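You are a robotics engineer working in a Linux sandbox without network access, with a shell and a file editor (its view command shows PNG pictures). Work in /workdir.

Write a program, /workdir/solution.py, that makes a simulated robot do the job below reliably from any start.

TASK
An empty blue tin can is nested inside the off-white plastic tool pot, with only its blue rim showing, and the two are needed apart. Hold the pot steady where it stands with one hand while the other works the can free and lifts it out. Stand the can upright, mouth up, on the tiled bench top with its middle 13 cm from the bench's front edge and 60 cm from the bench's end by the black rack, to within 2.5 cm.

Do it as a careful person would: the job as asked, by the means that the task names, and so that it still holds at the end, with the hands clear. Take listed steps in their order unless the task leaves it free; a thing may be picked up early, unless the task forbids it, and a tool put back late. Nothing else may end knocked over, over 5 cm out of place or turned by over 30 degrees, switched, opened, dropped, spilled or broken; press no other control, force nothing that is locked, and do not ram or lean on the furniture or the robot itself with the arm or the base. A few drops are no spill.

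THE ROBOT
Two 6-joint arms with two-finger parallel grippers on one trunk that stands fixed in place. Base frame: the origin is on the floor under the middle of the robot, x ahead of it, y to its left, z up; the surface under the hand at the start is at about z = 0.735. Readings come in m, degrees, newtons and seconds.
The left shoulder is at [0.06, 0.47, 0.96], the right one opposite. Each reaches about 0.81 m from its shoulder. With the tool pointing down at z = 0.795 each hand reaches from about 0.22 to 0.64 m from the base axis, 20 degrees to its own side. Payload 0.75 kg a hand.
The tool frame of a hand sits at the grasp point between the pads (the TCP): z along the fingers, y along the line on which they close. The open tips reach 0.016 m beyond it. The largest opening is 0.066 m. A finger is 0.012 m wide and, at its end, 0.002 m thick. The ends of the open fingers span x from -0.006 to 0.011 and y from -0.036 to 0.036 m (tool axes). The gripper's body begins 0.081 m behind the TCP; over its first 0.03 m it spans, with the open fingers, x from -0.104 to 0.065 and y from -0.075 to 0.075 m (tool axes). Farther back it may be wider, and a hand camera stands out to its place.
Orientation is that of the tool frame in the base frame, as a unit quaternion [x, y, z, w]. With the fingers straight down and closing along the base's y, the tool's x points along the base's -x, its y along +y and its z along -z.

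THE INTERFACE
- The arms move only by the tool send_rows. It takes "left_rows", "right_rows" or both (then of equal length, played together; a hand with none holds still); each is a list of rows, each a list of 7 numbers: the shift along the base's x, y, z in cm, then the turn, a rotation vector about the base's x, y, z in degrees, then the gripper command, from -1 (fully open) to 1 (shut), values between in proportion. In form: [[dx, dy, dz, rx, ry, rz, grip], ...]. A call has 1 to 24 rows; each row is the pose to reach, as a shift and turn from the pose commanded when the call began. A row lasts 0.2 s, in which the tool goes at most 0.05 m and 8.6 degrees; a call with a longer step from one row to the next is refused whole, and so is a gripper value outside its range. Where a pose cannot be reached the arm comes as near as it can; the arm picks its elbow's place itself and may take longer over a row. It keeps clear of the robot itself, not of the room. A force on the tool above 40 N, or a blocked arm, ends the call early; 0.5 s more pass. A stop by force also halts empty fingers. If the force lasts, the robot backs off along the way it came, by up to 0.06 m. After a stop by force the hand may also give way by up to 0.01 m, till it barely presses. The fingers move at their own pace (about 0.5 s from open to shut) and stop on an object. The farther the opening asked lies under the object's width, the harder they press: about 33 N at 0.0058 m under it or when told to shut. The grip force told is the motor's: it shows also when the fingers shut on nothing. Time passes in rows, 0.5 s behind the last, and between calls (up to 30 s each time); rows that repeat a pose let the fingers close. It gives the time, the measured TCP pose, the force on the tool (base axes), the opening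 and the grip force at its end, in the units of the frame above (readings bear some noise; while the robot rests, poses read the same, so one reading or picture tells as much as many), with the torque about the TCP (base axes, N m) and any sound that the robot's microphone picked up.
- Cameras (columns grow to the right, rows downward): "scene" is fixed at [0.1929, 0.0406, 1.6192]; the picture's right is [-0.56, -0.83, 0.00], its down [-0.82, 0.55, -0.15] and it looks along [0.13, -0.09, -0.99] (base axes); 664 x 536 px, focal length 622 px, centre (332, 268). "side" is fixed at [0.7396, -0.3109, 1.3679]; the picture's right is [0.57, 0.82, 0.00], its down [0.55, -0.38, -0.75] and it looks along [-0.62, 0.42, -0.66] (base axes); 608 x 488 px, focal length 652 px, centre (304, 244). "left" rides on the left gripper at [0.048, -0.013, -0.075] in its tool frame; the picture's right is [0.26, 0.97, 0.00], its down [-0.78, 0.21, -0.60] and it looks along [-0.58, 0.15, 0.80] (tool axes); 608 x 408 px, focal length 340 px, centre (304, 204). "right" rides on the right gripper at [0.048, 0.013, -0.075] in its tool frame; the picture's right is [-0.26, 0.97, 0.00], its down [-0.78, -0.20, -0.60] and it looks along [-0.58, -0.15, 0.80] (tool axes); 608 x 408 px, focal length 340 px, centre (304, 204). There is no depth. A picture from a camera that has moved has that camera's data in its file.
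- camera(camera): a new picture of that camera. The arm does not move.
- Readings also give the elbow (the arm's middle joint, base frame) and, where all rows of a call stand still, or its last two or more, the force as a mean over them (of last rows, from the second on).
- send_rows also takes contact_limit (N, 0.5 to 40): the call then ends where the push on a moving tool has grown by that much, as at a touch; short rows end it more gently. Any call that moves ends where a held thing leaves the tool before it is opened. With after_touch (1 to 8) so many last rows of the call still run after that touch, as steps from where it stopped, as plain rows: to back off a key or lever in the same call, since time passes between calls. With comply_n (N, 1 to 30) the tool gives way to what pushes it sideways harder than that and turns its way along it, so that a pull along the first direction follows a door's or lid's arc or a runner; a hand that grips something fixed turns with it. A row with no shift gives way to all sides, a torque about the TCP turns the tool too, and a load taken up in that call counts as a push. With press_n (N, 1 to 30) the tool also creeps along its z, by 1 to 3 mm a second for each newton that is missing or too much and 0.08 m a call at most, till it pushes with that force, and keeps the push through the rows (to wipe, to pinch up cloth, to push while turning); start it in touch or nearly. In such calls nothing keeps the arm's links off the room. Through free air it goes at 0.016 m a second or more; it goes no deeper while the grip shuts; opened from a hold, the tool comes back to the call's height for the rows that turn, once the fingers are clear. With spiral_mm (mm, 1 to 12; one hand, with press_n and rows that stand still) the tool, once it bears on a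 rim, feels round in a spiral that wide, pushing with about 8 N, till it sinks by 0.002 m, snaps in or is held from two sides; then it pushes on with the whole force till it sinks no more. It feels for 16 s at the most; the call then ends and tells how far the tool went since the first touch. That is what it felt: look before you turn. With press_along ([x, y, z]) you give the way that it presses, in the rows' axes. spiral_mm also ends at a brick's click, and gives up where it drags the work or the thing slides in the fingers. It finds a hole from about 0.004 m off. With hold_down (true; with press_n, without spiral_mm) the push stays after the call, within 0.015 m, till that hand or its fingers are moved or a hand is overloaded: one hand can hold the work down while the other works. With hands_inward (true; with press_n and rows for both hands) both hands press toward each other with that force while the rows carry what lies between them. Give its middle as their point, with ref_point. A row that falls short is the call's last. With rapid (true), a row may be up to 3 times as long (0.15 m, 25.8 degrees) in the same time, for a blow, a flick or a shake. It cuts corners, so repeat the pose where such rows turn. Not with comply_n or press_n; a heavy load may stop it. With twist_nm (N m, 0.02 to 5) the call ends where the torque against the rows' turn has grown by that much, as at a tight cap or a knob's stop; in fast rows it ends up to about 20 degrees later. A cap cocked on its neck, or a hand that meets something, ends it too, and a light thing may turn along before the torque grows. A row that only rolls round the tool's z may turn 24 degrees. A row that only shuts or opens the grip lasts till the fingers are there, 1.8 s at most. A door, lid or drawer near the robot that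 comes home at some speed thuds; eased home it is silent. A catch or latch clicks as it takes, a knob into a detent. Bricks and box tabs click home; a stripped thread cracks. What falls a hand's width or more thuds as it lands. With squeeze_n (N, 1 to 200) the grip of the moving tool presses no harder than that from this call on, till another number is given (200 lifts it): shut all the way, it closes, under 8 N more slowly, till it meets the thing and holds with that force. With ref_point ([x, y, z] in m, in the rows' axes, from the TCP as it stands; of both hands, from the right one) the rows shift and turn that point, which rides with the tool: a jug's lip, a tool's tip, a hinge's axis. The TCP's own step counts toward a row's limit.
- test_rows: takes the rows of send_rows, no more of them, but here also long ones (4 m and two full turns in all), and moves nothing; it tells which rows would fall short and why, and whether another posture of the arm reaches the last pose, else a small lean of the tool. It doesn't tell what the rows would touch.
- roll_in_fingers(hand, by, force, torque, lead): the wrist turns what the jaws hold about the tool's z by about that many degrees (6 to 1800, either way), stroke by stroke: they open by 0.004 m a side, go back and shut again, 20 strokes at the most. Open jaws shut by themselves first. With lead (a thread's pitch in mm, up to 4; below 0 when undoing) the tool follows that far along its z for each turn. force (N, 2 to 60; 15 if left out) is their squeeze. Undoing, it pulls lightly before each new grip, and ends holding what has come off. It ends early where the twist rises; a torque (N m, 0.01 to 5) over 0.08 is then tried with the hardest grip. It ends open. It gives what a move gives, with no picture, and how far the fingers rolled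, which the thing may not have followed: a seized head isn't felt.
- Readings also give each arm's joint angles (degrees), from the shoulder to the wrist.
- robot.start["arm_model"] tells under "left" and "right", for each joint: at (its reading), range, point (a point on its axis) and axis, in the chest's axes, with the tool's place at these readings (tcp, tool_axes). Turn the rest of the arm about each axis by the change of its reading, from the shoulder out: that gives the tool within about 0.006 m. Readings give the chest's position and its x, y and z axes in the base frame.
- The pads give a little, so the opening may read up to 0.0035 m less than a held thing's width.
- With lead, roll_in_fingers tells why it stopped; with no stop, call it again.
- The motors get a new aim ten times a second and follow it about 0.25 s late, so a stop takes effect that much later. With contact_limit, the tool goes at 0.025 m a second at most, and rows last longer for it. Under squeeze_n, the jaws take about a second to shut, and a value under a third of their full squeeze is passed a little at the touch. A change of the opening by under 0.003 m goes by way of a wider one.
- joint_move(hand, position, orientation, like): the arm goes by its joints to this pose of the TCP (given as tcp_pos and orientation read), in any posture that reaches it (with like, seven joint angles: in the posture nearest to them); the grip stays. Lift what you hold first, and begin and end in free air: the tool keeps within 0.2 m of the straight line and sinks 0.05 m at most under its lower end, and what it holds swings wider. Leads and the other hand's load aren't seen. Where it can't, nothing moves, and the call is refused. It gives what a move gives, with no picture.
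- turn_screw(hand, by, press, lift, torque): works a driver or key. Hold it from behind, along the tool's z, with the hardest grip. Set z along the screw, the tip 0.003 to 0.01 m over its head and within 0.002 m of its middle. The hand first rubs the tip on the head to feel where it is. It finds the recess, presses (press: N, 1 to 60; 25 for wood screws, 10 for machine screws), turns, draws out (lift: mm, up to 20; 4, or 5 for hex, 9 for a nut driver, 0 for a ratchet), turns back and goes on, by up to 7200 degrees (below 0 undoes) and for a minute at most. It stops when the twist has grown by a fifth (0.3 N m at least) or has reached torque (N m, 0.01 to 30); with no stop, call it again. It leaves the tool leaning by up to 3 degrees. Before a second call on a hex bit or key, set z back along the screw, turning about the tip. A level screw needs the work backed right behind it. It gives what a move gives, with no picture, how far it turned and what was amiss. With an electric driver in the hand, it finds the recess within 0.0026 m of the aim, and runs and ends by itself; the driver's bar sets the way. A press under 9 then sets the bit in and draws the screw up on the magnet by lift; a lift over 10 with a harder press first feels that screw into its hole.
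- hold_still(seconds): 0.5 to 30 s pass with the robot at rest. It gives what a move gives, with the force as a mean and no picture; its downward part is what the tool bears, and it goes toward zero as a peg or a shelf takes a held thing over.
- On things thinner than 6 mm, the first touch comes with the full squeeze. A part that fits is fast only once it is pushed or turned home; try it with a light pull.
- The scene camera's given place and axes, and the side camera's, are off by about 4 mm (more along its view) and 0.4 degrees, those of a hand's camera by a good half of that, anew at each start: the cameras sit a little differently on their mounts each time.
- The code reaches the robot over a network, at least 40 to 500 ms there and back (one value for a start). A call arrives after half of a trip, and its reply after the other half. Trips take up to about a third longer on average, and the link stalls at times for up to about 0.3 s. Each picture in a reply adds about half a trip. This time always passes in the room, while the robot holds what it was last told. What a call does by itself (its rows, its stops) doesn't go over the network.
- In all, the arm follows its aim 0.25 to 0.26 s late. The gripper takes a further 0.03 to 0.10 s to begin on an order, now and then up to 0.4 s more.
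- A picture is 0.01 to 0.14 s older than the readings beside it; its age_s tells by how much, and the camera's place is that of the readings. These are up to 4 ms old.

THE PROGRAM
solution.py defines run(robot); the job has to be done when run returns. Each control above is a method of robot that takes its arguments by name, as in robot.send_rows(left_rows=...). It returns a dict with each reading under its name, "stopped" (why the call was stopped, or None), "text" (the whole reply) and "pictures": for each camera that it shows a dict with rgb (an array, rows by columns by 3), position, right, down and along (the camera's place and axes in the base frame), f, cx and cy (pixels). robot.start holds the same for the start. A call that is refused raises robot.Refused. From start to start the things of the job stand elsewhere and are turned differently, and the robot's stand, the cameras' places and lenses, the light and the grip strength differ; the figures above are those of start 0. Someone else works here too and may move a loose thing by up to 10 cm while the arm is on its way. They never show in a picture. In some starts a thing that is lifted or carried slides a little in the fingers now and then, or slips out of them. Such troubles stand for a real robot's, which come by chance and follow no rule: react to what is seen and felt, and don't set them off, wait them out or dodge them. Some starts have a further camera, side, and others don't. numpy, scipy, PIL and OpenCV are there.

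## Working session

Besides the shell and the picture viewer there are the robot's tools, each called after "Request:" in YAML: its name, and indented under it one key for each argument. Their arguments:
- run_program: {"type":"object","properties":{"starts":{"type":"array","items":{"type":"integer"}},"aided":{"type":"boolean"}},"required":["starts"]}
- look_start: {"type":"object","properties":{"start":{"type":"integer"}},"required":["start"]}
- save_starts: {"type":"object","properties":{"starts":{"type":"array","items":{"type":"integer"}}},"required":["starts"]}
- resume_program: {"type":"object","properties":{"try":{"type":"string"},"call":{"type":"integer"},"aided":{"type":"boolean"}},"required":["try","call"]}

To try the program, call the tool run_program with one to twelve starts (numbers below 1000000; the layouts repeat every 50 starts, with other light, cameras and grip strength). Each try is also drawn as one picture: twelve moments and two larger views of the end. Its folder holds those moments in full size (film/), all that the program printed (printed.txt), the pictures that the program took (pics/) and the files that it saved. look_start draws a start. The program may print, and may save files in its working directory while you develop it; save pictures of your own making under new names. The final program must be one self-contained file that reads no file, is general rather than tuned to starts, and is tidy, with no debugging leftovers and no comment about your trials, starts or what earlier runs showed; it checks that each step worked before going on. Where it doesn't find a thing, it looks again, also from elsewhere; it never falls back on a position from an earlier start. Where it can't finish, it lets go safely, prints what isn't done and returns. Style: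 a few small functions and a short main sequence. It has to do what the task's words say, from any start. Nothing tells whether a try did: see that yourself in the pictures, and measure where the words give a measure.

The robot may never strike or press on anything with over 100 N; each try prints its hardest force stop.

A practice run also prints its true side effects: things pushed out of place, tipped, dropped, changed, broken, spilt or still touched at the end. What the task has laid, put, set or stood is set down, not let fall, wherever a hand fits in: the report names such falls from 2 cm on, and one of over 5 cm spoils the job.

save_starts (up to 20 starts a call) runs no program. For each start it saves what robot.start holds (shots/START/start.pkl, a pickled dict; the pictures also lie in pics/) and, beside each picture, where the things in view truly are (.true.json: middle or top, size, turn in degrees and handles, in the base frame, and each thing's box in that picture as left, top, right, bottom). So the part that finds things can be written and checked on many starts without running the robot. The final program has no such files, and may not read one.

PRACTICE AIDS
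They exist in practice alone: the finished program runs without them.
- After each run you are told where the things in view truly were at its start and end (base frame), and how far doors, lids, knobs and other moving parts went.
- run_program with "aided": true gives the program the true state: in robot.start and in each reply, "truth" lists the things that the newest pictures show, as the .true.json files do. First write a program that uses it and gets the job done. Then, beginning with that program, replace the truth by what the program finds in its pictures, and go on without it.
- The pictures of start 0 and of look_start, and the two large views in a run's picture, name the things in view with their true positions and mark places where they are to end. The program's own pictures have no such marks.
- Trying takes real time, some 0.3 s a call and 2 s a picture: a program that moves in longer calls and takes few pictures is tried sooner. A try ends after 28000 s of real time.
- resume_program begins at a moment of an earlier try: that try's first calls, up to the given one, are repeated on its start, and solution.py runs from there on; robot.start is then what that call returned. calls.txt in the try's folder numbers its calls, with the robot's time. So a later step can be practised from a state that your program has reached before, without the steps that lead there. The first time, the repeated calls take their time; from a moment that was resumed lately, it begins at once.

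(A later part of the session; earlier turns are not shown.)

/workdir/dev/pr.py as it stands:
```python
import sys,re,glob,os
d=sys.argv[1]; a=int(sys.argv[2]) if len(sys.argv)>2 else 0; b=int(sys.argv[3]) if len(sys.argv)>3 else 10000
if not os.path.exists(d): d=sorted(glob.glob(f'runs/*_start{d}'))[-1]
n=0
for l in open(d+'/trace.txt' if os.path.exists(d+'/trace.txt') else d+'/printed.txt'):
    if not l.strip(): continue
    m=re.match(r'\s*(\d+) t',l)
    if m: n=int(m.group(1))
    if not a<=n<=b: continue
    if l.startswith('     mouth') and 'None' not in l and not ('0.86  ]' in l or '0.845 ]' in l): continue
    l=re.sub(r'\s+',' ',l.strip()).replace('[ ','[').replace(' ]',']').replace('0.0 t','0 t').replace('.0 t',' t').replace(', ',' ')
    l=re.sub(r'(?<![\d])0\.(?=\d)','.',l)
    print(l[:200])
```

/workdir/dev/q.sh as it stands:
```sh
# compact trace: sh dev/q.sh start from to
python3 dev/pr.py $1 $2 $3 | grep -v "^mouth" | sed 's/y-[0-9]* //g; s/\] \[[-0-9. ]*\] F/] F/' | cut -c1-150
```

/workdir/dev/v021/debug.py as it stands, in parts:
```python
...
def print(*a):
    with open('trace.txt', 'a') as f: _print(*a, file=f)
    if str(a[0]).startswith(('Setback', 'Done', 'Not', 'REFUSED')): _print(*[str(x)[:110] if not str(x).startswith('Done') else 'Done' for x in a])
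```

Request:
run_program:
  starts: [342,343,347,345,325,320,300,306,333,348,317,315]
  aided: true

```text
start 342: the program ran to its end; ended at 125 s after 68 calls; force stops 0; side effects: none; picture: runs/022_start342/film.png
truly, at the start (base frame, m): white tool pot middle [0.547, -0.137, 0.798], turned -45.0 degrees; blue tool can middle [0.551, -0.14, 0.794], turned -45.0 degrees; tiled bench top top [0.778, -0.353, 0.735], turned -45.0 degrees; green carrier bag middle [0.545, 0.244, 0.762]; brown scrap board middle [0.545, 0.276, 0.746], turned -70.0 degrees; yellow scrap board middle [0.615, 0.231, 0.758], turned -13.0 degrees; key scrap board middle [0.615, 0.198, 0.746], turned -35.0 degrees; stored circuit board middle [0.674, 0.401, 0.755], turned -48.0 degrees; cooker power key middle [0.799, 0.299, 0.894], slid to -0.0 (shut 0.0, open 0.002)
truly, at the end (base frame, m): white tool pot middle [0.548, -0.138, 0.798], turned -43.0 degrees; blue tool can middle [0.315, 0.105, 0.79], turned -28.0 degrees; white woven sack middle [0.585, 0.635, 0.846], turned -45.0 degrees; brown scrap board middle [0.545, 0.276, 0.746], turned -70.0 degrees
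truly, parts that move: cooker power key slides from 0 (shut) to 2 (open) mm: -0 at the start, -0 to -0 on the way, -0 at the end; long nose pliers handle turns from 0 (shut) to 32 (open) degrees: 0 at the start, 0 to 0 on the way, 0 at the end
FAULT off [0.07, 0.05]
Setback: the pot has been moved
Done

start 343: the program ran to its end; ended at 125 s after 67 calls; force stops 0; side effects: none; picture: runs/022_start343/film.png
truly, at the start (base frame, m): white tool pot middle [0.477, -0.138, 0.798], turned -45.0 degrees; blue tool can middle [0.481, -0.141, 0.794], turned -45.0 degrees; tiled bench top top [0.778, -0.424, 0.735], turned -45.0 degrees; green carrier bag middle [0.545, 0.173, 0.762]; brown scrap board middle [0.545, 0.205, 0.746], turned -70.0 degrees; yellow scrap board middle [0.615, 0.16, 0.758], turned -13.0 degrees; key scrap board middle [0.615, 0.127, 0.746], turned -35.0 degrees
truly, at the end (base frame, m): white tool pot middle [0.478, -0.139, 0.798], turned -45.0 degrees; blue tool can middle [0.321, 0.043, 0.79], turned -34.0 degrees; white woven sack middle [0.585, 0.564, 0.846], turned -45.0 degrees
FAULT off [-0.07, 0.05]
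Setback: the pot has been moved
Done

start 347: the program ran to its end; ended at 129 s after 69 calls; force stops 0; side effects: none; picture: runs/022_start347/film.png
truly, at the start (base frame, m): white tool pot middle [0.533, -0.123, 0.798], turned -45.0 degrees; blue tool can middle [0.537, -0.127, 0.794], turned -45.0 degrees; tiled bench top top [0.849, -0.424, 0.735], turned -45.0 degrees; green carrier bag middle [0.616, 0.173, 0.762]; brown scrap board middle [0.615, 0.205, 0.746], turned -70.0 degrees; yellow scrap board middle [0.686, 0.16, 0.758], turned -13.0 degrees; key scrap board middle [0.686, 0.127, 0.746], turned -35.0 degrees
truly, at the end (base frame, m): white tool pot middle [0.534, -0.125, 0.798], turned -44.0 degrees; blue tool can middle [0.389, 0.036, 0.79], turned -39.0 degrees; white woven sack middle [0.656, 0.564, 0.846], turned -45.0 degrees
truly, parts that move: long nose pliers handle turns from 0 (shut) to 32 (open) degrees: 0 at the start, 0 to 0 on the way, 0 at the end
FAULT off [0.03, -0.09]
Setback: the can has been moved
Done

start 345: the program ran to its end; ended at 236 s after 122 calls; force stops 0; side effects: none; picture: runs/022_start345/film.png
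truly, at the start (base frame, m): white tool pot middle [0.643, -0.233, 0.798], turned -45.0 degrees; blue tool can middle [0.647, -0.237, 0.794], turned -45.0 degrees; tiled bench top top [0.849, -0.424, 0.735], turned -45.0 degrees; green carrier bag middle [0.616, 0.173, 0.762]; brown scrap board middle [0.615, 0.205, 0.746], turned -70.0 degrees; key scrap board middle [0.686, 0.127, 0.746], turned -35.0 degrees; yellow scrap board middle [0.686, 0.16, 0.758], turned -13.0 degrees
truly, at the end (base frame, m): white tool pot middle [0.639, -0.242, 0.798], turned -46.0 degrees; blue tool can middle [0.389, 0.037, 0.79], turned -36.0 degrees; white woven sack middle [0.656, 0.564, 0.846], turned -45.0 degrees
FAULT off [0.0, -0.06]
Setback: the can has been moved
Done

start 325: the program ran to its end; ended at 190 s after 88 calls; force stops 0; side effects: none; picture: runs/022_start325/film.png
truly, at the start (base frame, m): white tool pot middle [0.433, -0.023, 0.798], turned -45.0 degrees; blue tool can middle [0.437, -0.027, 0.794], turned -45.0 degrees; tiled bench top top [0.813, -0.389, 0.735], turned -45.0 degrees; green carrier bag middle [0.581, 0.209, 0.762]; brown scrap board middle [0.58, 0.24, 0.746], turned -70.0 degrees; yellow scrap board middle [0.651, 0.195, 0.758], turned -13.0 degrees; key scrap board middle [0.651, 0.163, 0.746], turned -35.0 degrees; stored circuit board middle [0.709, 0.366, 0.755], turned -48.0 degrees
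truly, at the end (base frame, m): white tool pot middle [0.456, -0.051, 0.798], turned -44.0 degrees; blue tool can middle [0.389, 0.036, 0.79], turned -49.0 degrees; white woven sack middle [0.621, 0.6, 0.846], turned -45.0 degrees
truly, parts that move: long nose pliers handle turns from 0 (shut) to 32 (open) degrees: 0 at the start, 0 to 0 on the way, 0 at the end
FAULT near [0.06]
fake goal [0.3931 0.0218 0.845 ]
Done

start 320: the program ran to its end; ended at 168 s after 85 calls; force stops 0; side effects: none; picture: runs/022_start320/film.png
truly, at the start (base frame, m): white tool pot middle [0.45, -0.04, 0.798], turned -45.0 degrees; blue tool can middle [0.454, -0.044, 0.794], turned -45.0 degrees; tiled bench top top [0.813, -0.389, 0.735], turned -45.0 degrees; green carrier bag middle [0.58, 0.209, 0.762]; brown scrap board middle [0.58, 0.241, 0.746], turned -70.0 degrees; yellow scrap board middle [0.651, 0.195, 0.758], turned -13.0 degrees; key scrap board middle [0.65, 0.163, 0.746], turned -35.0 degrees; stored circuit board middle [0.709, 0.366, 0.755], turned -48.0 degrees; stored circuit board middle [0.748, 0.395, 0.818], turned -42.0 degrees
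truly, at the end (base frame, m): white tool pot middle [0.462, -0.054, 0.798], turned -46.0 degrees; blue tool can middle [0.389, 0.03, 0.79], turned -52.0 degrees
FAULT near [0.075]
fake goal [0.4029 0.0184 0.845 ]
Done

start 300: the program ran to its end; ended at 146 s after 76 calls; force stops 0; side effects: none; picture: runs/022_start300/film.png
truly, at the start (base frame, m): white tool pot middle [0.438, -0.099, 0.798], turned -45.0 degrees; blue tool can middle [0.442, -0.103, 0.794], turned -45.0 degrees; tiled bench top top [0.813, -0.389, 0.735], turned -45.0 degrees; green carrier bag middle [0.581, 0.209, 0.762]; brown scrap board middle [0.58, 0.24, 0.746], turned -70.0 degrees; key scrap board middle [0.651, 0.163, 0.746], turned -35.0 degrees; yellow scrap board middle [0.651, 0.195, 0.758], turned -13.0 degrees
truly, at the end (base frame, m): white tool pot middle [0.438, -0.099, 0.798], turned -45.0 degrees; blue tool can middle [0.353, 0.074, 0.79], turned -43.0 degrees
FAULT blind []
Done

start 306: the program ran to its end; ended at 271 s after 151 calls; force stops 0; side effects: none; picture: runs/022_start306/film.png
truly, at the start (base frame, m): white tool pot middle [0.602, -0.192, 0.798], turned -45.0 degrees; blue tool can middle [0.606, -0.196, 0.794], turned -45.0 degrees; tiled bench top top [0.813, -0.389, 0.735], turned -45.0 degrees; green carrier bag middle [0.581, 0.209, 0.762]; brown scrap board middle [0.58, 0.24, 0.746], turned -70.0 degrees; key scrap board middle [0.651, 0.163, 0.746], turned -35.0 degrees; yellow scrap board middle [0.651, 0.195, 0.758], turned -13.0 degrees
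truly, at the end (base frame, m): white tool pot middle [0.605, -0.191, 0.798], turned -46.0 degrees; blue tool can middle [0.359, 0.073, 0.79], turned -39.0 degrees; tiled bench top top [0.813, -0.389, 0.735], turned -45.0 degrees; white woven sack middle [0.621, 0.6, 0.846], turned -45.0 degrees
FAULT blind []
Done

start 333: the program ran to its end; ended at 581 s after 230 calls; force stops 0; side effects: none; picture: runs/022_start333/film.png
truly, at the start (base frame, m): white tool pot middle [0.526, 0.059, 0.798], turned -45.0 degrees; blue tool can middle [0.53, 0.056, 0.794], turned -45.0 degrees; tiled bench top top [0.813, -0.318, 0.735], turned -45.0 degrees; green carrier bag middle [0.581, 0.279, 0.762]; brown scrap board middle [0.58, 0.311, 0.746], turned -70.0 degrees; cooker less key middle [0.728, 0.432, 0.895], slid to -0.0 (shut 0.0, open 0.001); yellow scrap board middle [0.651, 0.266, 0.758], turned -13.0 degrees; cooker more key middle [0.745, 0.415, 0.895], slid to -0.0 (shut 0.0, open 0.001); key scrap board middle [0.651, 0.233, 0.746], turned -35.0 degrees; cooker timer key middle [0.747, 0.437, 0.895], slid to -0.0 (shut 0.0, open 0.001); cooker rice key middle [0.762, 0.398, 0.895], slid to -0.0 (shut 0.0, open 0.001); cooker soup key middle [0.764, 0.42, 0.895], slid to -0.0 (shut 0.0, open 0.001); cooker milk key middle [0.779, 0.381, 0.894], slid to -0.0 (shut 0.0, open 0.001); cooker fry key middle [0.781, 0.403, 0.894], slid to -0.0 (shut 0.0, open 0.001); cooker lock key middle [0.796, 0.364, 0.894], slid to -0.0 (shut 0.0, open 0.001); cooker boil key middle [0.798, 0.385, 0.894], slid to -0.0 (shut 0.0, open 0.001)
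truly, at the end (base frame, m): white tool pot middle [0.518, 0.057, 0.798], turned -58.0 degrees; blue tool can middle [0.515, 0.06, 0.794], turned -58.0 degrees; tiled bench top top [0.813, -0.318, 0.735], turned -45.0 degrees; white woven sack middle [0.621, 0.67, 0.846], turned -45.0 degrees
truly, parts that move: cooker less key slides from 0 (shut) to 1 (open) mm: -0 at the start, -0 to -0 on the way, -0 at the end; cooker more key slides from 0 (shut) to 1 (open) mm: -0 at the start, -0 to -0 on the way, -0 at the end; cooker timer key slides from 0 (shut) to 1 (open) mm: -0 at the start, -0 to -0 on the way, -0 at the end; cooker rice key slides from 0 (shut) to 1 (open) mm: -0 at the start, -0 to -0 on the way, -0 at the end; cooker soup key slides from 0 (shut) to 1 (open) mm: -0 at the start, -0 to -0 on the way, -0 at the end; cooker milk key slides from 0 (shut) to 1 (open) mm: -0 at the start, -0 to -0 on the way, -0 at the end; cooker fry key slides from 0 (shut) to 1 (open) mm: -0 at the start, -0 to -0 on the way, -0 at the end; cooker lock key slides from 0 (shut) to 1 (open) mm: -0 at the start, -0 to -0 on the way, -0 at the end
FAULT refuse []
REFUSED jump
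REFUSED jump
REFUSED jump
REFUSED jump
REFUSED jump
Setback: the right hand cannot get to its place
REFUSED jump
REFUSED jump
Setback: the right hand cannot get to its place
REFUSED jump
REFUSED jump
Setback: the right hand cannot get to its place
REFUSED jump
REFUSED jump
Setback: the right hand met nothing
REFUSED jump
REFUSED jump
Setback: the right hand cannot get to its place
REFUSED jump
REFUSED jump
Setback: the right hand cannot get to its place
REFUSED jump
REFUSED jump
REFUSED jump
REFUSED jump
Setback: the right hand cannot get to its place
REFUSED jump
Not done: the can has not been stood at its place outside the pot.

start 348: the program ran to its end; ended at 207 s after 79 calls; force stops 0; side effects: none; picture: runs/022_start348/film.png
truly, at the start (base frame, m): white tool pot middle [0.312, -0.08, 0.798], turned -90.0 degrees; blue tool can middle [0.312, -0.085, 0.794], turned -90.0 degrees; tiled bench top top [0.4, -0.55, 0.735], turned -90.0 degrees; green carrier bag middle [0.658, 0.037, 0.762]; brown scrap board middle [0.68, 0.06, 0.746], turned -115.0 degrees; yellow scrap board middle [0.698, -0.022, 0.758], turned -58.0 degrees; key scrap board middle [0.675, -0.045, 0.746], turned -80.0 degrees
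truly, at the end (base frame, m): white tool pot middle [0.316, -0.084, 0.798], turned -87.0 degrees; blue tool can middle [0.404, 0.093, 0.79], turned -104.0 degrees; tiled bench top top [0.4, -0.55, 0.735], turned -90.0 degrees; soldering gun plug middle [0.568, -0.625, 0.773], turned -99.0 degrees
FAULT refuse []
REFUSED jump
REFUSED jump
REFUSED jump
REFUSED jump
REFUSED jump
REFUSED jump
REFUSED jump
REFUSED jump
Done

start 317: the program ran to its end; ended at 246 s after 139 calls; force stops 1, the hardest at 40 N; side effects: none; picture: runs/022_start317/film.png
truly, at the start (base frame, m): white tool pot middle [0.484, -0.074, 0.798], turned -45.0 degrees; blue tool can middle [0.487, -0.077, 0.794], turned -45.0 degrees; tiled bench top top [0.778, -0.354, 0.735], turned -45.0 degrees; green carrier bag middle [0.545, 0.244, 0.762]; brown scrap board middle [0.545, 0.276, 0.746], turned -70.0 degrees; yellow scrap board middle [0.615, 0.231, 0.758], turned -13.0 degrees; key scrap board middle [0.615, 0.198, 0.746], turned -35.0 degrees
truly, at the end (base frame, m): white tool pot middle [0.482, -0.09, 0.798], turned -52.0 degrees; blue tool can middle [0.32, 0.111, 0.79], turned -40.0 degrees; tiled bench top top [0.778, -0.354, 0.735], turned -45.0 degrees; white woven sack middle [0.585, 0.635, 0.846], turned -45.0 degrees; cooker less key middle [0.692, 0.397, 0.895], slid to -0.0 (shut 0.0, open 0.001); cooker timer key middle [0.711, 0.401, 0.895], slid to -0.0 (shut 0.0, open 0.001); cooker more key middle [0.709, 0.379, 0.895], slid to -0.0 (shut 0.0, open 0.001); brown scrap board middle [0.545, 0.276, 0.746], turned -70.0 degrees; green carrier bag middle [0.545, 0.244, 0.762]
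truly, parts that move: cooker less key slides from 0 (shut) to 1 (open) mm: -0 at the start, -0 to -0 on the way, -0 at the end; cooker timer key slides from 0 (shut) to 1 (open) mm: -0 at the start, -0 to -0 on the way, -0 at the end; cooker more key slides from 0 (shut) to 1 (open) mm: -0 at the start, -0 to -0 on the way, -0 at the end; long nose pliers handle turns from 0 (shut) to 32 (open) degrees: 0 at the start, 0 to 0 on the way, 0 at the end
FAULT misplace [0.03, -0.02]
Setback: the right arm was stopped: stopped in row 8 (right hand): the force on the tool passed its limit at 4
Done

start 315: the program ran to its end; ended at 449 s after 236 calls; force stops 0; side effects: none; picture: runs/022_start315/film.png
truly, at the start (base frame, m): white tool pot middle [0.566, -0.156, 0.798], turned -45.0 degrees; blue tool can middle [0.57, -0.16, 0.794], turned -45.0 degrees; tiled bench top top [0.813, -0.389, 0.735], turned -45.0 degrees; green carrier bag middle [0.581, 0.209, 0.762]
truly, at the end (base frame, m): white tool pot middle [0.563, -0.161, 0.798], turned -52.0 degrees; blue tool can middle [0.354, 0.072, 0.79], turned -35.0 degrees
FAULT drop []
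Setback: fake
Setback: fake
Done
```

```bash
cd /workdir && sh dev/q.sh 333 1 75 | cut -c1-170 | head -90
```

```text
2 t11 L jump [.3399 .4698 1.0902] err [1.9 -1.1 9.9] q [.9 -15.1 0. 98.4 -.9 95.5 90.6] lean 0
REFUSED jump
4 t22 R jump [.3399 -.4702 1.0902] err [1.7 .9 13.9] q [.8 -15.3 0. 97.9 -.9 95.7 90.] lean 0
REFUSED jump
7 t33 L jump [.3658 .125 1.1602] err [-5. 5.9 14.6] q [44.7 8.6 0. 59.5 8.4 91. 155.8] lean 23
8 t33 L look True q .99 12005 twist [-3.4 4.6 1.7] shift [-8.8 4.5 5.8]
9 t37 L move [.3936 .21 1.1602] err [-3. 1.4 12.2] F [13.9 -10.8 9.5] gap .066 | pot [.526 .059 .798] t0; can [.53 .056 .794] t0;
10 t37 L look True q .97 12458 twist [-4. 4. 2.] shift [-8.7 2.3 3.8]
11 t40 L move [.4074 .2808 1.1602] err [-3.4 1.9 5.7] F [18.3 -10.6 12.9] gap .066 | pot [.526 .059 .798] t0; can [.53 .056 .794] t0;
12 t40 L look True q .96 10529 twist [-4. 4.3 1.8] shift [-2.6 -4.5 -1.6]
13 t43 L move [.3859 .3443 1.1602] err [-2.3 2. 4.] F [15.6 -6.4 12.7] gap .066 | pot [.526 .059 .798] t0; can [.53 .056 .794] t0;
14 t43 L look True q .95 9371 twist [-4.2 3.1 1.8] shift [-6.5 -9.8 -1.3]
15 t46 L move [.3432 .3865 1.1602] err [-4.5 .3 3.7] F [13.8 -4.5 10.3] gap .066 | pot [.526 .059 .798] t0; can [.53 .056 .794] t0;
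16 t46 L look True q .88 8159 twist [-4.4 2.1 1.9] shift [-9.7 -11.3 -.5]
17 t50 L move [.3083 .2944 1.1602] err [1.9 -2.8 5.6] F [-9.8 7.4 -13.3] gap .066 | pot [.526 .059 .798] t0; can [.53 .056 .794] t0;
18 t50 L look True q .97 6688 twist [-4. 3.3 2.] shift [-15.3 -7.5 3.9]
REFUSED jump
20 t62 L jump [.3399 .4698 1.0902] err [-0. -1.6 10.] q [1.2 -15.2 0. 98.6 -1.1 95.7 91.2] lean 0
ENDS [-507. -765. -766. -767. -767. -765.]
GOAL [.3509 .1359 .845]
REFUSED jump
24 t74 R jump [.4526 .0098 .9804] err [.7 -4.1 22.4] q [57.7 23.9 0. 90.4 -82.6 23.4 -86.4] lean 65
25 t74 R look True q .97 31553 twist [1.3 2. -3.1] shift [10.2 -15.1 2.7]
25 t74 R find pot [.5209 .0559 .8598] score .99 moved [.2 .6 -.2]
26 t78 R move [.4778 .0271 .9152] err [.9 .2 11.] F [-8.7 -11.1 5.3] gap .066 | pot [.526 .059 .798] t0; can [.53 .056 .794] t0;
27 t80 R move [.4778 .0271 .9152] err [-0. -2.7 -2.8] F [.1 .7 4.5] gap .066 | pot [.526 .059 .798] t0; can [.53 .056 .794] t0;
28 t80 R look True q .99 27039 twist [1.7 1.1 -3.2] shift [10.7 -15.6 3.9]
28 t80 R find pot [.5202 .0549 .8602] score .99 moved [-.7 -1.1 .4]
29 t84 R move [.4771 .0261 .8926] err [-1.2 -7. -7.6] F [1.3 4.1 4.1] gap .066 | pot [.526 .059 .798] t0; can [.53 .056 .794] t0;
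30 t86 R move [.4771 .0261 .8926] err [.8 -7.1 -7.2] F [-10.4 -11.7 5.9] gap .066 | pot [.526 .059 .798] t0; can [.53 .056 .794] t0;
31 t89 R move [.4771 .0261 .8926] err [-.3 -5.4 -6.4] F [-4.3 -6.6 4.1] gap .066 | pot [.526 .059 .798] t0; can [.53 .056 .794] t0;
32 t91 R move [.4771 .0261 .8926] err [-1.4 -7.7 -12.1] F [.7 4.5 3.] gap .066 | pot [.526 .059 .798] t0; can [.53 .056 .794] t0;
33 t91 R look True q .99 28893 twist [1.7 .9 -3.2] shift [10.7 -15.1 4.5]
33 t91 R find pot [.5199 .0548 .8607] score .99 moved [-.3 -.1 .5]
34 t93 R set_gap .0 at [.4758 .0182 .8795] F [.1 -.3 2.3] gap .0 | pot [.526 .059 .798] t0; can [.53 .056 .794] t0;
35 t95 R move [.4769 .026 .8791] err [-.1 -7.7 -8.1] F [.3 -2.9 4.6] gap .0 | pot [.526 .059 .798] t0; can [.53 .056 .794] t0;
36 t98 R move [.4769 .026 .8791] err [.7 -8.2 -9.] F [-9.8 -14. 6.4] gap .0 | pot [.526 .06 .798] t0; can [.53 .057 .794] t0;
37 t100 R move [.4769 .026 .8791] err [1.2 -5.4 .7] F [2.8 3.9 -7.4] gap .0 | pot [.526 .06 .798] t0; can [.53 .057 .794] t0;
38 t102 R move [.4769 .026 .8791] err [1. -8.1 -7.3] F [.3 1.6 4.5] gap .0 | pot [.526 .06 .798] t0; can [.53 .057 .794] t0;
Setback: the right hand cannot get to its place
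39 t104 R move [.4778 .0179 .8839] err [-.4 -8.6 -10.4] F [3.9 6.5 -9.1] gap .0 | pot [.526 .06 .798] t0; can [.53 .057 .794] t0;
40 t108 R move [.4326 -.0102 .9596] err [1.7 -4.5 -1.2] F [10.5 14.5 -5.8] gap .0 | pot [.526 .06 .798] t0; can [.53 .057 .794] t0;
41 t110 R set_gap .066 at [.4327 -.0145 .9578] F [6.9 9.5 -6.5] gap .0656 | pot [.526 .06 .798] t0; can [.53 .057 .794] t0;
REFUSED jump
43 t120 R jump [.3399 -.4702 1.0902] err [1.7 .5 11.5] q [.7 -15.2 0. 98.3 -1. 95.5 90.1] lean 0
REFUSED jump
47 t132 R jump [.4527 .0106 .9804] err [.2 -4.3 21.7] q [57.8 24. 0. 90.3 -82.6 23.5 -86.2] lean 65
48 t132 R look True q .97 31131 twist [1.1 2.1 -3.1] shift [10.2 -15. 2.6]
48 t132 R find pot [.5211 .0567 .8599] score .99 moved [.4 .6 -.1]
49 t137 R move [.4781 .0279 .9153] err [-1.5 -4.5 -10.1] F [-10. -11.8 6.4] gap .0656 | pot [.526 .06 .798] t0; can [.53 .057 .794] t0;
50 t139 R move [.4781 .0279 .9153] err [-1.2 -5.5 -7.6] F [9.9 17. -8.2] gap .0656 | pot [.526 .06 .798] t0; can [.53 .057 .794] t0;
51 t142 R move [.4781 .0279 .9153] err [.1 -7.7 -8.3] F [-1.5 .4 4.4] gap .0656 | pot [.526 .06 .798] t0; can [.53 .057 .794] t0;
52 t144 R move [.4781 .0279 .9153] err [1.9 -7.4 -8.4] F [-8.4 -12.4 5.8] gap .0656 | pot [.526 .06 .798] t0; can [.53 .057 .794] t0;
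53 t144 R look True q .99 27649 twist [1.8 .9 -3.] shift [10. -15.7 3.6]
53 t144 R find pot [.5199 .0557 .8607] score .92 moved [-1.2 -1. .8]
54 t148 R move [.4769 .0268 .8931] err [-.8 -6.7 -6.9] F [.4 3.2 4.3] gap .0656 | pot [.526 .06 .798] t0; can [.53 .057 .794] t0;
55 t150 R move [.4769 .0268 .8931] err [-1.2 -6.7 -9.3] F [-8.5 -13.4 6.6] gap .0656 | pot [.526 .06 .798] t0; can [.53 .057 .794] t0;
56 t152 R move [.4769 .0268 .8931] err [.4 -5.5 -6.2] F [-.3 2.4 -7.4] gap .0656 | pot [.526 .06 .798] t0; can [.53 .057 .794] t0;
57 t154 R move [.4769 .0268 .8931] err [1.4 -6.9 -6.6] F [9.8 16.4 -9.7] gap .0656 | pot [.526 .06 .798] t0; can [.53 .057 .794] t0;
58 t154 R look True q .99 28494 twist [1.5 1.1 -3.3] shift [11.1 -14.8 4.3]
58 t154 R find pot [.5208 .0563 .8602] score .94 moved [.9 .6 -.5]
59 t157 R set_gap .0 at [.4787 .0203 .8865] F [7.6 12.4 -7.9] gap .0 | pot [.526 .06 .798] t0; can [.53 .057 .794] t0;
60 t159 R move [.4777 .0275 .8786] err [-.1 -8. -8.5] F [1.7 2.4 5.] gap .0 | pot [.526 .061 .798] t0; can [.53 .057 .794] t0;
61 t161 R move [.4777 .0275 .8786] err [-.6 -6.9 -8.3] F [-7.6 -12.2 6.5] gap .0 | pot [.526 .062 .798] t0; can [.529 .058 .794] t0;
62 t163 R move [.4777 .0275 .8786] err [1.2 -7.3 -8.] F [-8. -8.3 4.9] gap .0 | pot [.526 .063 .798] t0; can [.53 .059 .794] t0;
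63 t165 R move [.4777 .0275 .8786] err [2.2 -7.7 -5.3] F [9.4 14.8 -9.3] gap .0 | pot [.526 .063 .798] t0; can [.53 .059 .794] t0;
Setback: the right hand cannot get to its place
64 t168 R move [.48 .0198 .8853] err [-.2 -9.5 -12.4] F [4.1 5.8 -9.1] gap .0 | pot [.526 .063 .798] t0; can [.53 .059 .794] t0;
65 t172 R move [.4345 -.0081 .9607] err [1.3 -5.4 -1.9] F [10.6 15.3 -5.] gap .0 | pot [.526 .063 .798] t0; can [.53 .059 .794] t0;
66 t173 R set_gap .066 at [.436 -.0135 .9596] F [8.9 13.2 -5.] gap .066 | pot [.526 .063 .798] t0; can [.53 .059 .794] t0;
REFUSED jump
68 t184 R jump [.3399 -.4702 1.0902] err [1.3 .1 10.5] q [.7 -15.2 0. 98.4 -1. 95.5 89.9] lean 0
REFUSED jump
72 t195 R jump [.4529 .0129 .9804] err [.3 -3.7 22.8] q [57.9 24.2 0. 89.8 -82.7 23.4 -86.2] lean 65
73 t195 R look True q .97 30963 twist [1.2 2. -3.1] shift [9.9 -15.7 2.4]
73 t195 R find pot [.5208 .0588 .8598] score .99 moved [-0. .2 -.2]
74 t200 R move [.4778 .0299 .9152] err [-2.1 -5.3 -10.2] F [-10.2 -13. 5.7] gap .066 | pot [.526 .063 .798] t0; can [.53 .059 .794] t0;
75 t202 R move [.4778 .0299 .9152] err [-1.1 -5.1 -10.3] F [-8. -11.1 5.6] gap .066 | pot [.526 .063 .798] t0; can [.53 .059 .794] t0;
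```

```bash
cd /workdir && grep -n "STOP" runs/022_start317/trace.txt; sh dev/q.sh 317 20 90 | cut -c1-170 | head -90
```

```text
54:STOP stopped in row 8 (right hand): the force on the tool passed its limit at 40 N (the reading [ 40.6  38.1   0.   70.4   8.1  53.5 149.7] 0.0315
20 t29 L look True q .98 32298 twist [3.6 -2.4 1.4] shift [15.9 16.2 5.7]
20 t29 L find pot [.4861 -.0721 .8587] score .99 moved [-.2 -.6 -1.3]
21 t33 L move [.4446 -.0411 .9141] err [-.7 -1.4 -3.6] F [-8.1 12.9 4.8] gap .066 | pot [.484 -.074 .798] t0; can [.487 -.077 .794] t0;
22 t33 L look True q .99 26398 twist [2.7 -3.2 1.1] shift [17.7 14.7 9.3]
22 t33 L find pot [.4853 -.0716 .8604] score .88 moved [-.8 .5 1.7]
23 t36 L move [.4438 -.0406 .8928] err [-.9 .9 -2.1] F [2.9 -1.7 5.1] gap .066 | pot [.484 -.074 .798] t0; can [.487 -.077 .794] t0;
24 t36 L look True q .99 24433 twist [2.4 -2.9 .8] shift [18.9 15.1 10.6]
24 t36 L find pot [.486 -.0713 .8611] score .94 moved [.7 .3 .7]
25 t39 L set_gap .0 at [.4438 -.0387 .8905] F [-.6 1.9 5.6] gap .0 | pot [.484 -.074 .798] t0; can [.487 -.077 .794] t0;
26 t40 L move [.4445 -.0403 .8795] err [.2 -0. -1.1] F [-5.7 12.2 6.8] gap .0 | pot [.484 -.074 .798] t0; can [.487 -.077 .794] t0;
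27 t42 L move [.4445 -.0403 .8715] err [.1 .1 2.4] F [1.4 -1.2 5.9] gap .0 | pot [.484 -.074 .798] t0; can [.487 -.077 .794] t0;
28 t44 L move [.4445 -.0403 .8675] err [.3 -.7 6.3] F [-6.6 10. 7.2] gap .0 | pot [.484 -.074 .798] t0; can [.487 -.077 .794] t0;
29 t45 L move [.4445 -.0403 .8635] err [.7 -1. 10.3] F [-9.1 12.5 9.5] gap .0 | pot [.484 -.074 .798] t0; can [.487 -.077 .794] t0;
30 t47 R jump [.4807 -.096 .9734] err [-2.6 -3.7 8.] q [38.4 26.7 0. 70.2 10. 62.2 152.6] lean 23
31 t47 R look True q .99 16886 twist [1.6 2.6 -2.8] shift [2.5 -1.4 7.1]
31 t47 R find can [.4884 -.075 .8465] score .95 moved [-3.2 .1 .3]
32 t51 R move [.4914 -.0693 .9067] err [.2 -.3 -1.8] F [-15.1 -14.6 -.4] gap .066 | pot [.484 -.074 .798] t0; can [.487 -.077 .794] t0;
33 t51 R look True q .99 22448 twist [1.3 2.9 -3.3] shift [4. -.1 6.6]
33 t51 R find can [.4889 -.0747 .8478] score .94 moved [.5 .3 1.4]
34 t54 R set_gap .005 at [.4939 -.0675 .9053] F [-10.9 -10.8 .3] gap .0054 | pot [.484 -.074 .798] t0; can [.487 -.077 .794] t0;
35 t56 R move [.4919 -.069 .8721] err [-.8 .3 1.8] F [4.4 3.5 5.9] gap .0054 | pot [.484 -.074 .798] t0; can [.487 -.077 .794] t0;
36 t58 R move [.4919 -.069 .8451] err [2. -.2 1.4] F [3.7 4.2 5.1] gap .0054 | pot [.484 -.074 .798] t0; can [.488 -.077 .794] t0;
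37 t63 R set_gap .066 at [.4938 -.0682 .8471] F [-2.7 -1. 5.7] gap .0292 | pot [.487 -.077 .798] t0; can [.487 -.078 .794] t0;
38 t63 R look True q .99 15944 twist [1.5 2.7 -3.4] shift [3.7 -2. 7.]
held None
39 t66 R move [.4909 -.0706 .8622] err [-.8 -5.3 -9.] F [1.1 -.7 -12.8] gap .0304 | pot [.487 -.077 .798] t0; can [.484 -.083 .799] t1;
40 t69 R move [.4901 -.0724 .9153] err [-3. -6.8 -38.6] F [23.8 17.4 -24.] gap .0316 | pot [.487 -.078 .798] t0; can [.483 -.085 .821] t2;
STOP stopped in row 8 (right hand): the force on the tool passed its limit at 40 N (the reading [40.6 38.1 0. 70.4 8.1 53.5 149.7] .0315
41 t71 R move [.4901 -.0724 .9153] err [-1.6 -6.5 -33.1] F [-10. -8.8 -3.2] gap .0315 | pot [.487 -.078 .798] t0; can [.484 -.084 .826] t2;
Setback: the right arm was stopped: stopped in row 8 (right hand): the force on the tool passed its limit at 40 N (the readings are from after the sto
42 t72 R move [.4836 -.0843 .8824] err [-.8 1.4 1.3] F [20.2 17.4 -5.6] gap .0316 | pot [.485 -.081 .798] t1; can [.481 -.085 .827] t7;
43 t74 R move [.4836 -.0843 .8784] err [-.4 -.5 -14.2] F [-10.6 -9.3 1.1] gap .0316 | pot [.485 -.084 .798] t1; can [.481 -.088 .808] t5;
44 t76 R move [.4836 -.0843 .8744] err [-1.3 .1 .6] F [16.8 14.2 -6.3] gap .0318 | pot [.485 -.086 .798] t0; can [.481 -.087 .818] t7;
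45 t78 R move [.4836 -.0843 .8704] err [-2.6 -2.1 -17.] F [-9.9 -7.5 2.8] gap .032 | pot [.483 -.088 .798] t1; can [.478 -.09 .797] t5;
46 t81 R move [.4836 -.0843 .8664] err [1.2 -1.9 -1.1] F [14.3 13.3 -7.4] gap .032 | pot [.483 -.088 .798] t0; can [.483 -.089 .809] t7;
47 t82 R move [.4836 -.0843 .8624] err [-.3 .1 -10.] F [-11.2 -11.4 4.8] gap .0321 | pot [.483 -.088 .798] t0; can [.481 -.089 .796] t4;
48 t84 R move [.4836 -.0843 .8584] err [-.4 -.2 -3.6] F [9.7 9.7 -10.] gap .0321 | pot [.483 -.088 .798] t0; can [.481 -.089 .799] t4;
49 t86 R move [.4836 -.0843 .8544] err [2. -.3 .7] F [12.9 10.4 -6.3] gap .0321 | pot [.483 -.088 .798] t0; can [.484 -.089 .799] t5;
50 t88 R move [.4836 -.0843 .8504] err [4.3 2.8 .8] F [-7.7 -7.4 11.4] gap .0323 | pot [.483 -.088 .798] t0; can [.485 -.087 .796] t3;
51 t90 R move [.4836 -.0843 .8464] err [1.3 1.4 4.9] F [16.7 13.7 -7.2] gap .0323 | pot [.483 -.088 .798] t0; can [.482 -.089 .795] t3;
52 t92 R move [.4836 -.0843 .8424] err [4.6 3. 8.1] F [-10.6 -10. 18.4] gap .033 | pot [.483 -.088 .798] t0; can [.483 -.088 .794] t1;
53 t93 R set_gap .01 at [.4866 -.0818 .839] F [-6.1 -5.6 10.7] gap .0099 | pot [.483 -.088 .798] t0; can [.481 -.089 .794] t0;
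54 t95 R move [.4866 -.0818 .851] err [-.7 3.4 6.1] F [-1.1 -.6 -9.] gap .0104 | pot [.483 -.088 .798] t0; can [.481 -.089 .794] t0;
55 t98 R move [.4754 -.1026 .9542] err [-2.1 -2.9 2.3] F [-1.4 -1.1 -8.9] gap .0104 | pot [.483 -.088 .798] t0; can [.481 -.089 .794] t0;
56 t99 R set_gap .066 at [.4751 -.1043 .9613] F [5.9 5.1 -4.] gap .066 | pot [.483 -.088 .798] t0; can [.481 -.089 .794] t0;
57 t100 R jump [.3399 -.47 1.0901] err [2.9 1.7 2.9] q [.4 -14.8 0. 99.5 0. 94.4 90.6] lean 0
58 t102 L move [.4452 -.0413 .8858] err [2.6 -1.6 4.2] F [.8 -4.4 -8.6] gap .0 | pot [.483 -.088 .798] t0; can [.481 -.089 .794] t0;
59 t104 L move [.4013 -.0086 .9583] err [-2.2 -6.3 9.7] F [8.8 -14. -6.3] gap .0 | pot [.483 -.088 .798] t0; can [.481 -.089 .794] t0;
60 t106 L set_gap .066 at [.399 -.0147 .9681] F [7.6 -12.8 -4.9] gap .066 | pot [.483 -.088 .798] t0; can [.481 -.089 .794] t0;
61 t109 L jump [.3399 .47 1.0901] err [-.4 .3 -1.4] q [.3 -14.9 0. 100.4 -.4 94.5 89.7] lean 0
64 t113 L jump [.4206 -.0364 .9804] err [1. 3.9 10.1] q [61.1 24.9 0. 91.7 -90.8 21.7 -78.2] lean 65
65 t113 L look True q .98 31806 twist [3.6 -2.4 1.4] shift [15.5 15.6 4.1]
65 t113 L find pot [.4854 -.0873 .8579] score .99 moved [-.1 -1. -2.1]
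66 t117 L move [.4443 -.0557 .9133] err [.3 5.7 -5.5] F [-5.5 12. 5.] gap .066 | pot [.483 -.088 .798] t0; can [.481 -.089 .794] t0;
67 t118 L move [.4443 -.0557 .9133] err [2.2 .3 .5] F [-8.2 13.8 4.1] gap .066 | pot [.483 -.088 .798] t0; can [.481 -.089 .794] t0;
68 t118 L look True q .99 26969 twist [2.6 -3. 1.1] shift [18.3 15.5 8.3]
68 t118 L find pot [.485 -.0861 .8601] score .99 moved [-.4 1.2 2.2]
69 t121 L move [.444 -.0545 .8925] err [-1.5 4.4 -6.3] F [.8 2.1 3.6] gap .066 | pot [.483 -.088 .798] t0; can [.481 -.089 .794] t0;
70 t122 L move [.444 -.0545 .8925] err [-1.2 2.9 -4.] F [-6.7 12.6 3.6] gap .066 | pot [.483 -.088 .798] t0; can [.481 -.089 .794] t0;
71 t122 L look True q 1.00 23849 twist [2.5 -3.1 .8] shift [17.8 14.8 8.6]
71 t122 L find pot [.4843 -.0865 .8599] score .95 moved [-.7 -.5 -.1]
72 t125 L set_gap .0 at [.4424 -.0527 .8892] F [-5. 11.5 3.9] gap .0 | pot [.483 -.088 .798] t0; can [.481 -.089 .794] t0;
73 t126 L move [.4432 -.0549 .8783] err [.3 -1.8 3.3] F [-6.8 11.8 6.8] gap .0 | pot [.483 -.088 .798] t0; can [.481 -.089 .794] t0;
74 t127 L move [.4432 -.0549 .8783] err [4. 2.4 .7] F [1.4 -2.1 3.6] gap .0 | pot [.483 -.088 .798] t0; can [.481 -.089 .794] t0;
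75 t129 L move [.4432 -.0549 .8783] err [.1 -.1 -0.] F [.4 0. 5.1] gap .0 | pot [.483 -.088 .798] t0; can [.481 -.089 .794] t0;
76 t130 L move [.4432 -.0549 .8703] err [-.5 -.8 1.9] F [.5 1.4 7.] gap .0 | pot [.483 -.088 .798] t0; can [.481 -.089 .794] t0;
77 t132 L move [.4432 -.0549 .8663] err [.2 -3.2 6.] F [-6.5 11.5 8.2] gap .0 | pot [.483 -.088 .798] t0; can [.481 -.089 .794] t0;
78 t134 L move [.4432 -.0549 .8623] err [.2 -3.2 9.3] F [2. -3.7 8.9] gap .0 | pot [.483 -.088 .798] t0; can [.481 -.089 .794] t0;
79 t135 R jump [.4736 -.1085 .9722] err [-2.3 -4.4 8.] q [37.6 23.9 0. 74.9 10.5 60.5 151.6] lean 23
80 t135 R look True q 1.00 17617 twist [1.5 2.8 -2.8] shift [3.6 -.7 7.3]
80 t135 R find can [.4828 -.0869 .8467] score .93 moved [-1.8 .8 1.7]
81 t140 R move [.4859 -.0812 .9069] err [-3.8 8.5 .4] F [-15.8 -14.3 .2] gap .066 | pot [.483 -.088 .798] t0; can [.481 -.089 .794] t0;
82 t141 R move [.4859 -.0812 .9069] err [-.8 1.3 10.6] F [18.7 16.4 -.6] gap .066 | pot [.483 -.088 .798] t0; can [.481 -.089 .794] t0;
83 t141 R look True q .99 24609 twist [1.7 2.6 -3.3] shift [3. -1.5 6.3]
83 t141 R find can [.482 -.0875 .8474] score .93 moved [-.9 -.6 .7]
84 t144 R set_gap .005 at [.4846 -.0817 .9168] F [15.8 14.2 -1.6] gap .0054 | pot [.483 -.088 .798] t0; can [.481 -.089 .794] t0;
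85 t146 R move [.485 -.0818 .8716] err [2.2 -0. -.6] F [2. 1.5 5.4] gap .0054 | pot [.483 -.088 .798] t0; can [.481 -.089 .794] t0;
86 t148 R move [.485 -.0818 .8446] err [-.5 .9 -.4] F [4.2 3. 5.5] gap .0054 | pot [.483 -.088 .798] t0; can [.481 -.089 .794] t0;
87 t154 R set_gap .066 at [.4879 -.0824 .846] F [2.8 .4 7.9] gap .0281 | pot [.483 -.09 .798] t0; can [.482 -.092 .794] t0;
88 t154 R look True q 1.00 16780 twist [1.2 2.8 -3.4] shift [3.5 -1.2 7.1]
held None
89 t157 R move [.4892 -.0859 .8617] err [-2.8 -1.2 -5.7] F [1.5 3.7 -10.9] gap .0287 | pot [.482 -.09 .798] t0; can [.48 -.096 .803] t1;
90 t159 R move [.4885 -.0874 .9142] err [.9 .2 -.3] F [-.6 -2. -12.8] gap .0291 | pot [.482 -.09 .798] t0; can [.483 -.095 .86] t2;
```

```bash
cd /workdir && for f in $(grep -l STOP runs/01[6-9]_*/trace.txt runs/02*_*/trace.txt); do echo "== $f"; grep -B1 -A1 STOP $f | sed 's/y-[0-9]* //g; s/\] \[[-0-9. ]*\] F/] F/; s/stopped in row/row/; s/the force on the tool passed its limit at//' | tr -s ' ' | cut -c1-200; done
```

```text
== runs/019_start129/trace.txt
 42 t74 R move [ 0.5809 -0.0511 0.8636] err [-2.4 -1.3 -5.5] F [ 4.7 4.4 -10.9] gap 0.0398 | pot [0.568, -0.044, 0.798] y-40.0 t0; can [0.566, -0.042, 0.799] y-43.0 t1;
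STOP row 7 (right hand): 40 N (the reading [ 35.7 49.2 0. 55.9 20.4 44.7 144.6] 0.0398
STOP row 7 (right hand): 40 N (the reading [ 35.6 48.7 0. 56.7 19.8 45.5 145. ] 0.0398
STOP row 10 (right hand): 40 N (the readin [ 35.6 48.3 0. 56.8 19.6 46. 145.8] 0.0398
STOP row 10 (right hand): 40 N (the readin [ 35.5 48.1 0. 56.5 19.5 46.5 145.9] 0.0398
 47 t86 R move [ 0.5764 -0.0584 0.9218] err [ -0.6 -1.9 -12.6] F [ 7.6 5.4 -10. ] gap 0.0398 | pot [0.563, -0.047, 0.798] y-40.0 t0; can [0.565, -0.047, 0.85] y-43.0 t5;
== runs/022_start317/trace.txt
 40 t69 R move [ 0.4901 -0.0724 0.9153] err [ -3. -6.8 -38.6] F [ 23.8 17.4 -24. ] gap 0.0316 | pot [0.487, -0.078, 0.798] y-44.0 t0; can [0.483, -0.085, 0.821] y-44.0 t2;
STOP row 8 (right hand): 40 N (the reading [ 40.6 38.1 0. 70.4 8.1 53.5 149.7] 0.0315
 41 t71 R move [ 0.4901 -0.0724 0.9153] err [ -1.6 -6.5 -33.1] F [-10. -8.8 -3.2] gap 0.0315 | pot [0.487, -0.078, 0.798] y-44.0 t0; can [0.484, -0.084, 0.826] y-44.0 t2;
```

```bash
cd /workdir && python3 - <<'E'
import pickle
L=pickle.load(open('runs/022_start317/log.pkl','rb'))
import numpy as np
n,a,r=L[39]
print(r['text'][:1500]); print(np.array(a['right_rows']).round(2))
E
```

```text
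clock: 68.6
left_tcp_pos: [0.4269, -0.0582, 0.8626]
left_orientation: [0.802, -0.259, 0.501, 0.196]
left_wrist_force: [-4.1, 3.0, 7.3]
left_mean force: [-3.77, 2.94, 6.61]
left_torque: [-0.03, -0.04, -0.04]
left_finger_gap: 0.0
left_gripper_force: 22.9
left_joint angles: [61.3, 42.0, 0.0, 89.0, -124.6, 24.4, -39.7]
left_elbow: [0.178, 0.255, 1.143]
right_tcp_pos: [0.4833, -0.0771, 0.8697]
right_orientation: [0.821, 0.546, 0.15, -0.075]
right_wrist_force: [23.8, 17.4, -24.0]
right_mean force: [22.57, 15.81, -24.69]
right_torque: [0.0, -0.38, 0.05]
right_finger_gap: 0.0316
right_gripper_force: 0.1
right_joint angles: [40.7, 38.2, 0.0, 71.4, 8.0, 52.4, 149.5]
right_elbow: [0.236, -0.3181, 1.1589]
right joints allow a turn about the tool's z of: [20.0, -320.0]
chest position: [-0.0002, -0.0, 0.9601]
chest axes: [[1.0, 0.0, 0.0001], [0.0, 1.0, 0.0], [-0.0001, 0.0, 1.0]]
[[-0.04  0.01  0.78  0.14 -0.09  0.13 -1.  ]
 [-0.12  0.06  1.57  0.29 -0.19  0.32 -1.  ]
 [-0.1   0.    2.34  0.32 -0.31  0.06 -1.  ]
 [-0.18  0.06  3.12  0.46 -0.41  0.26 -1.  ]
 [-0.22  0.07  3.91  0.6  -0.52  0.4  -1.  ]
 [-0.3   0.12  4.69  0.93 -0.33 -0.1  -1.  ]
 [-0.27  0.04  5.46  0.75 -0.72  0.14 -1.  ]
 [-0.35  0.09  6.24  0.89 -0.82  0.34 -1.  ]
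 [-0.35  0.09  6.24  0.89 -0.82  0.34 -1.  ]
 [-0.35  0.09  6.24  0.89 -0.82  0.34 -1.  ]]
```

```bash
cd /workdir && python3 - <<'E'
import pickle
import numpy as np
for run,rng in (('022_start317',range(35,44)),('019_start129',range(39,49))):
    L=pickle.load(open(f'runs/{run}/log.pkl','rb'))
    for i in rng:
        n,a,r=L[i]
        th={t['name'][-3:]:t for t in r.get('truth',[]) if t['name'] in('white tool pot','blue tool can')}
        print(i+1,n,r['clock'],'L',r['left_tcp_pos'],r['left_wrist_force'],'R',r['right_tcp_pos'],r['right_wrist_force'],r['right_torque'],r['right_joint angles'],r['right_finger_gap'],[(k,t['centre'],t.get('tilt')) for k,t in th.items()], (np.array(a['right_rows'])[-1,:3].round(2) if 'right_rows' in a else ''))
        if r['stopped']: print('   ',r['stopped'])
    print()
E
ls runs/022_start317 runs/022_start317/film runs/022_start317/pics | head -80
```

```text
36 send_rows 57.5 L [0.4276, -0.057, 0.8631] [-5.9, 5.5, 7.8] R [0.4898, -0.0691, 0.8399] [3.7, 4.2, 5.1] [-0.32, 0.2, 0.08] [40.8, 40.3, 0.0, 74.8, 9.8, 42.7, 148.8] 0.0054 [('pot', [0.484, -0.074, 0.798], 0), ('can', [0.488, -0.077, 0.794], 0)] [ 0.23 -0.16 -2.88]
37 send_rows 63.1 L [0.4271, -0.0577, 0.8626] [-4.5, 4.5, 6.4] R [0.4898, -0.0681, 0.8405] [-2.7, -1.0, 5.7] [0.05, -0.02, -0.01] [40.8, 40.2, 0.0, 74.8, 10.0, 42.5, 148.7] 0.0292 [('pot', [0.487, -0.077, 0.798], 0), ('can', [0.487, -0.078, 0.794], 0)] [0. 0. 0.]
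runs/022_start317:
calls.txt
film
film.png
log.pkl
pics
printed.txt
solution.py
trace.txt

runs/022_start317/film:
00_0s.png
01_22s.png
02_33s.png
03_58s.png
04_74s.png
05_98s.png
06_109s.png
07_140s.png
08_167s.png
09_201s.png
10_226s.png
11_246s.png

runs/022_start317/pics:
000_left.json
000_left.png
000_right.json
000_right.png
000_scene.json
000_scene.png
000_side.json
000_side.png
003_scene.json
003_scene.png
005_left.json
005_left.png
008_left.json
008_left.png
010_left.json
010_left.png
013_left.json
013_left.png
015_left.json
015_left.png
018_left.json
018_left.png
020_scene.json
020_scene.png
021_scene.json
021_scene.png
023_left.json
023_left.png
026_left.json
026_left.png
028_left.json
028_left.png
037_right.json
037_right.png
040_right.json
040_right.png
047_right.json
047_right.png
078_scene.json
078_scene.png
079_scene.json
079_scene.png
081_left.json
081_left.png
085_left.json
085_left.png
088_left.json
088_left.png
099_right.json
099_right.png
103_right.json
103_right.png
109_right.json
109_right.png
123_right.jsonTraceback (most recent call last):
  File "<stdin>", line 8, in <module>
KeyError: 'clock'
```

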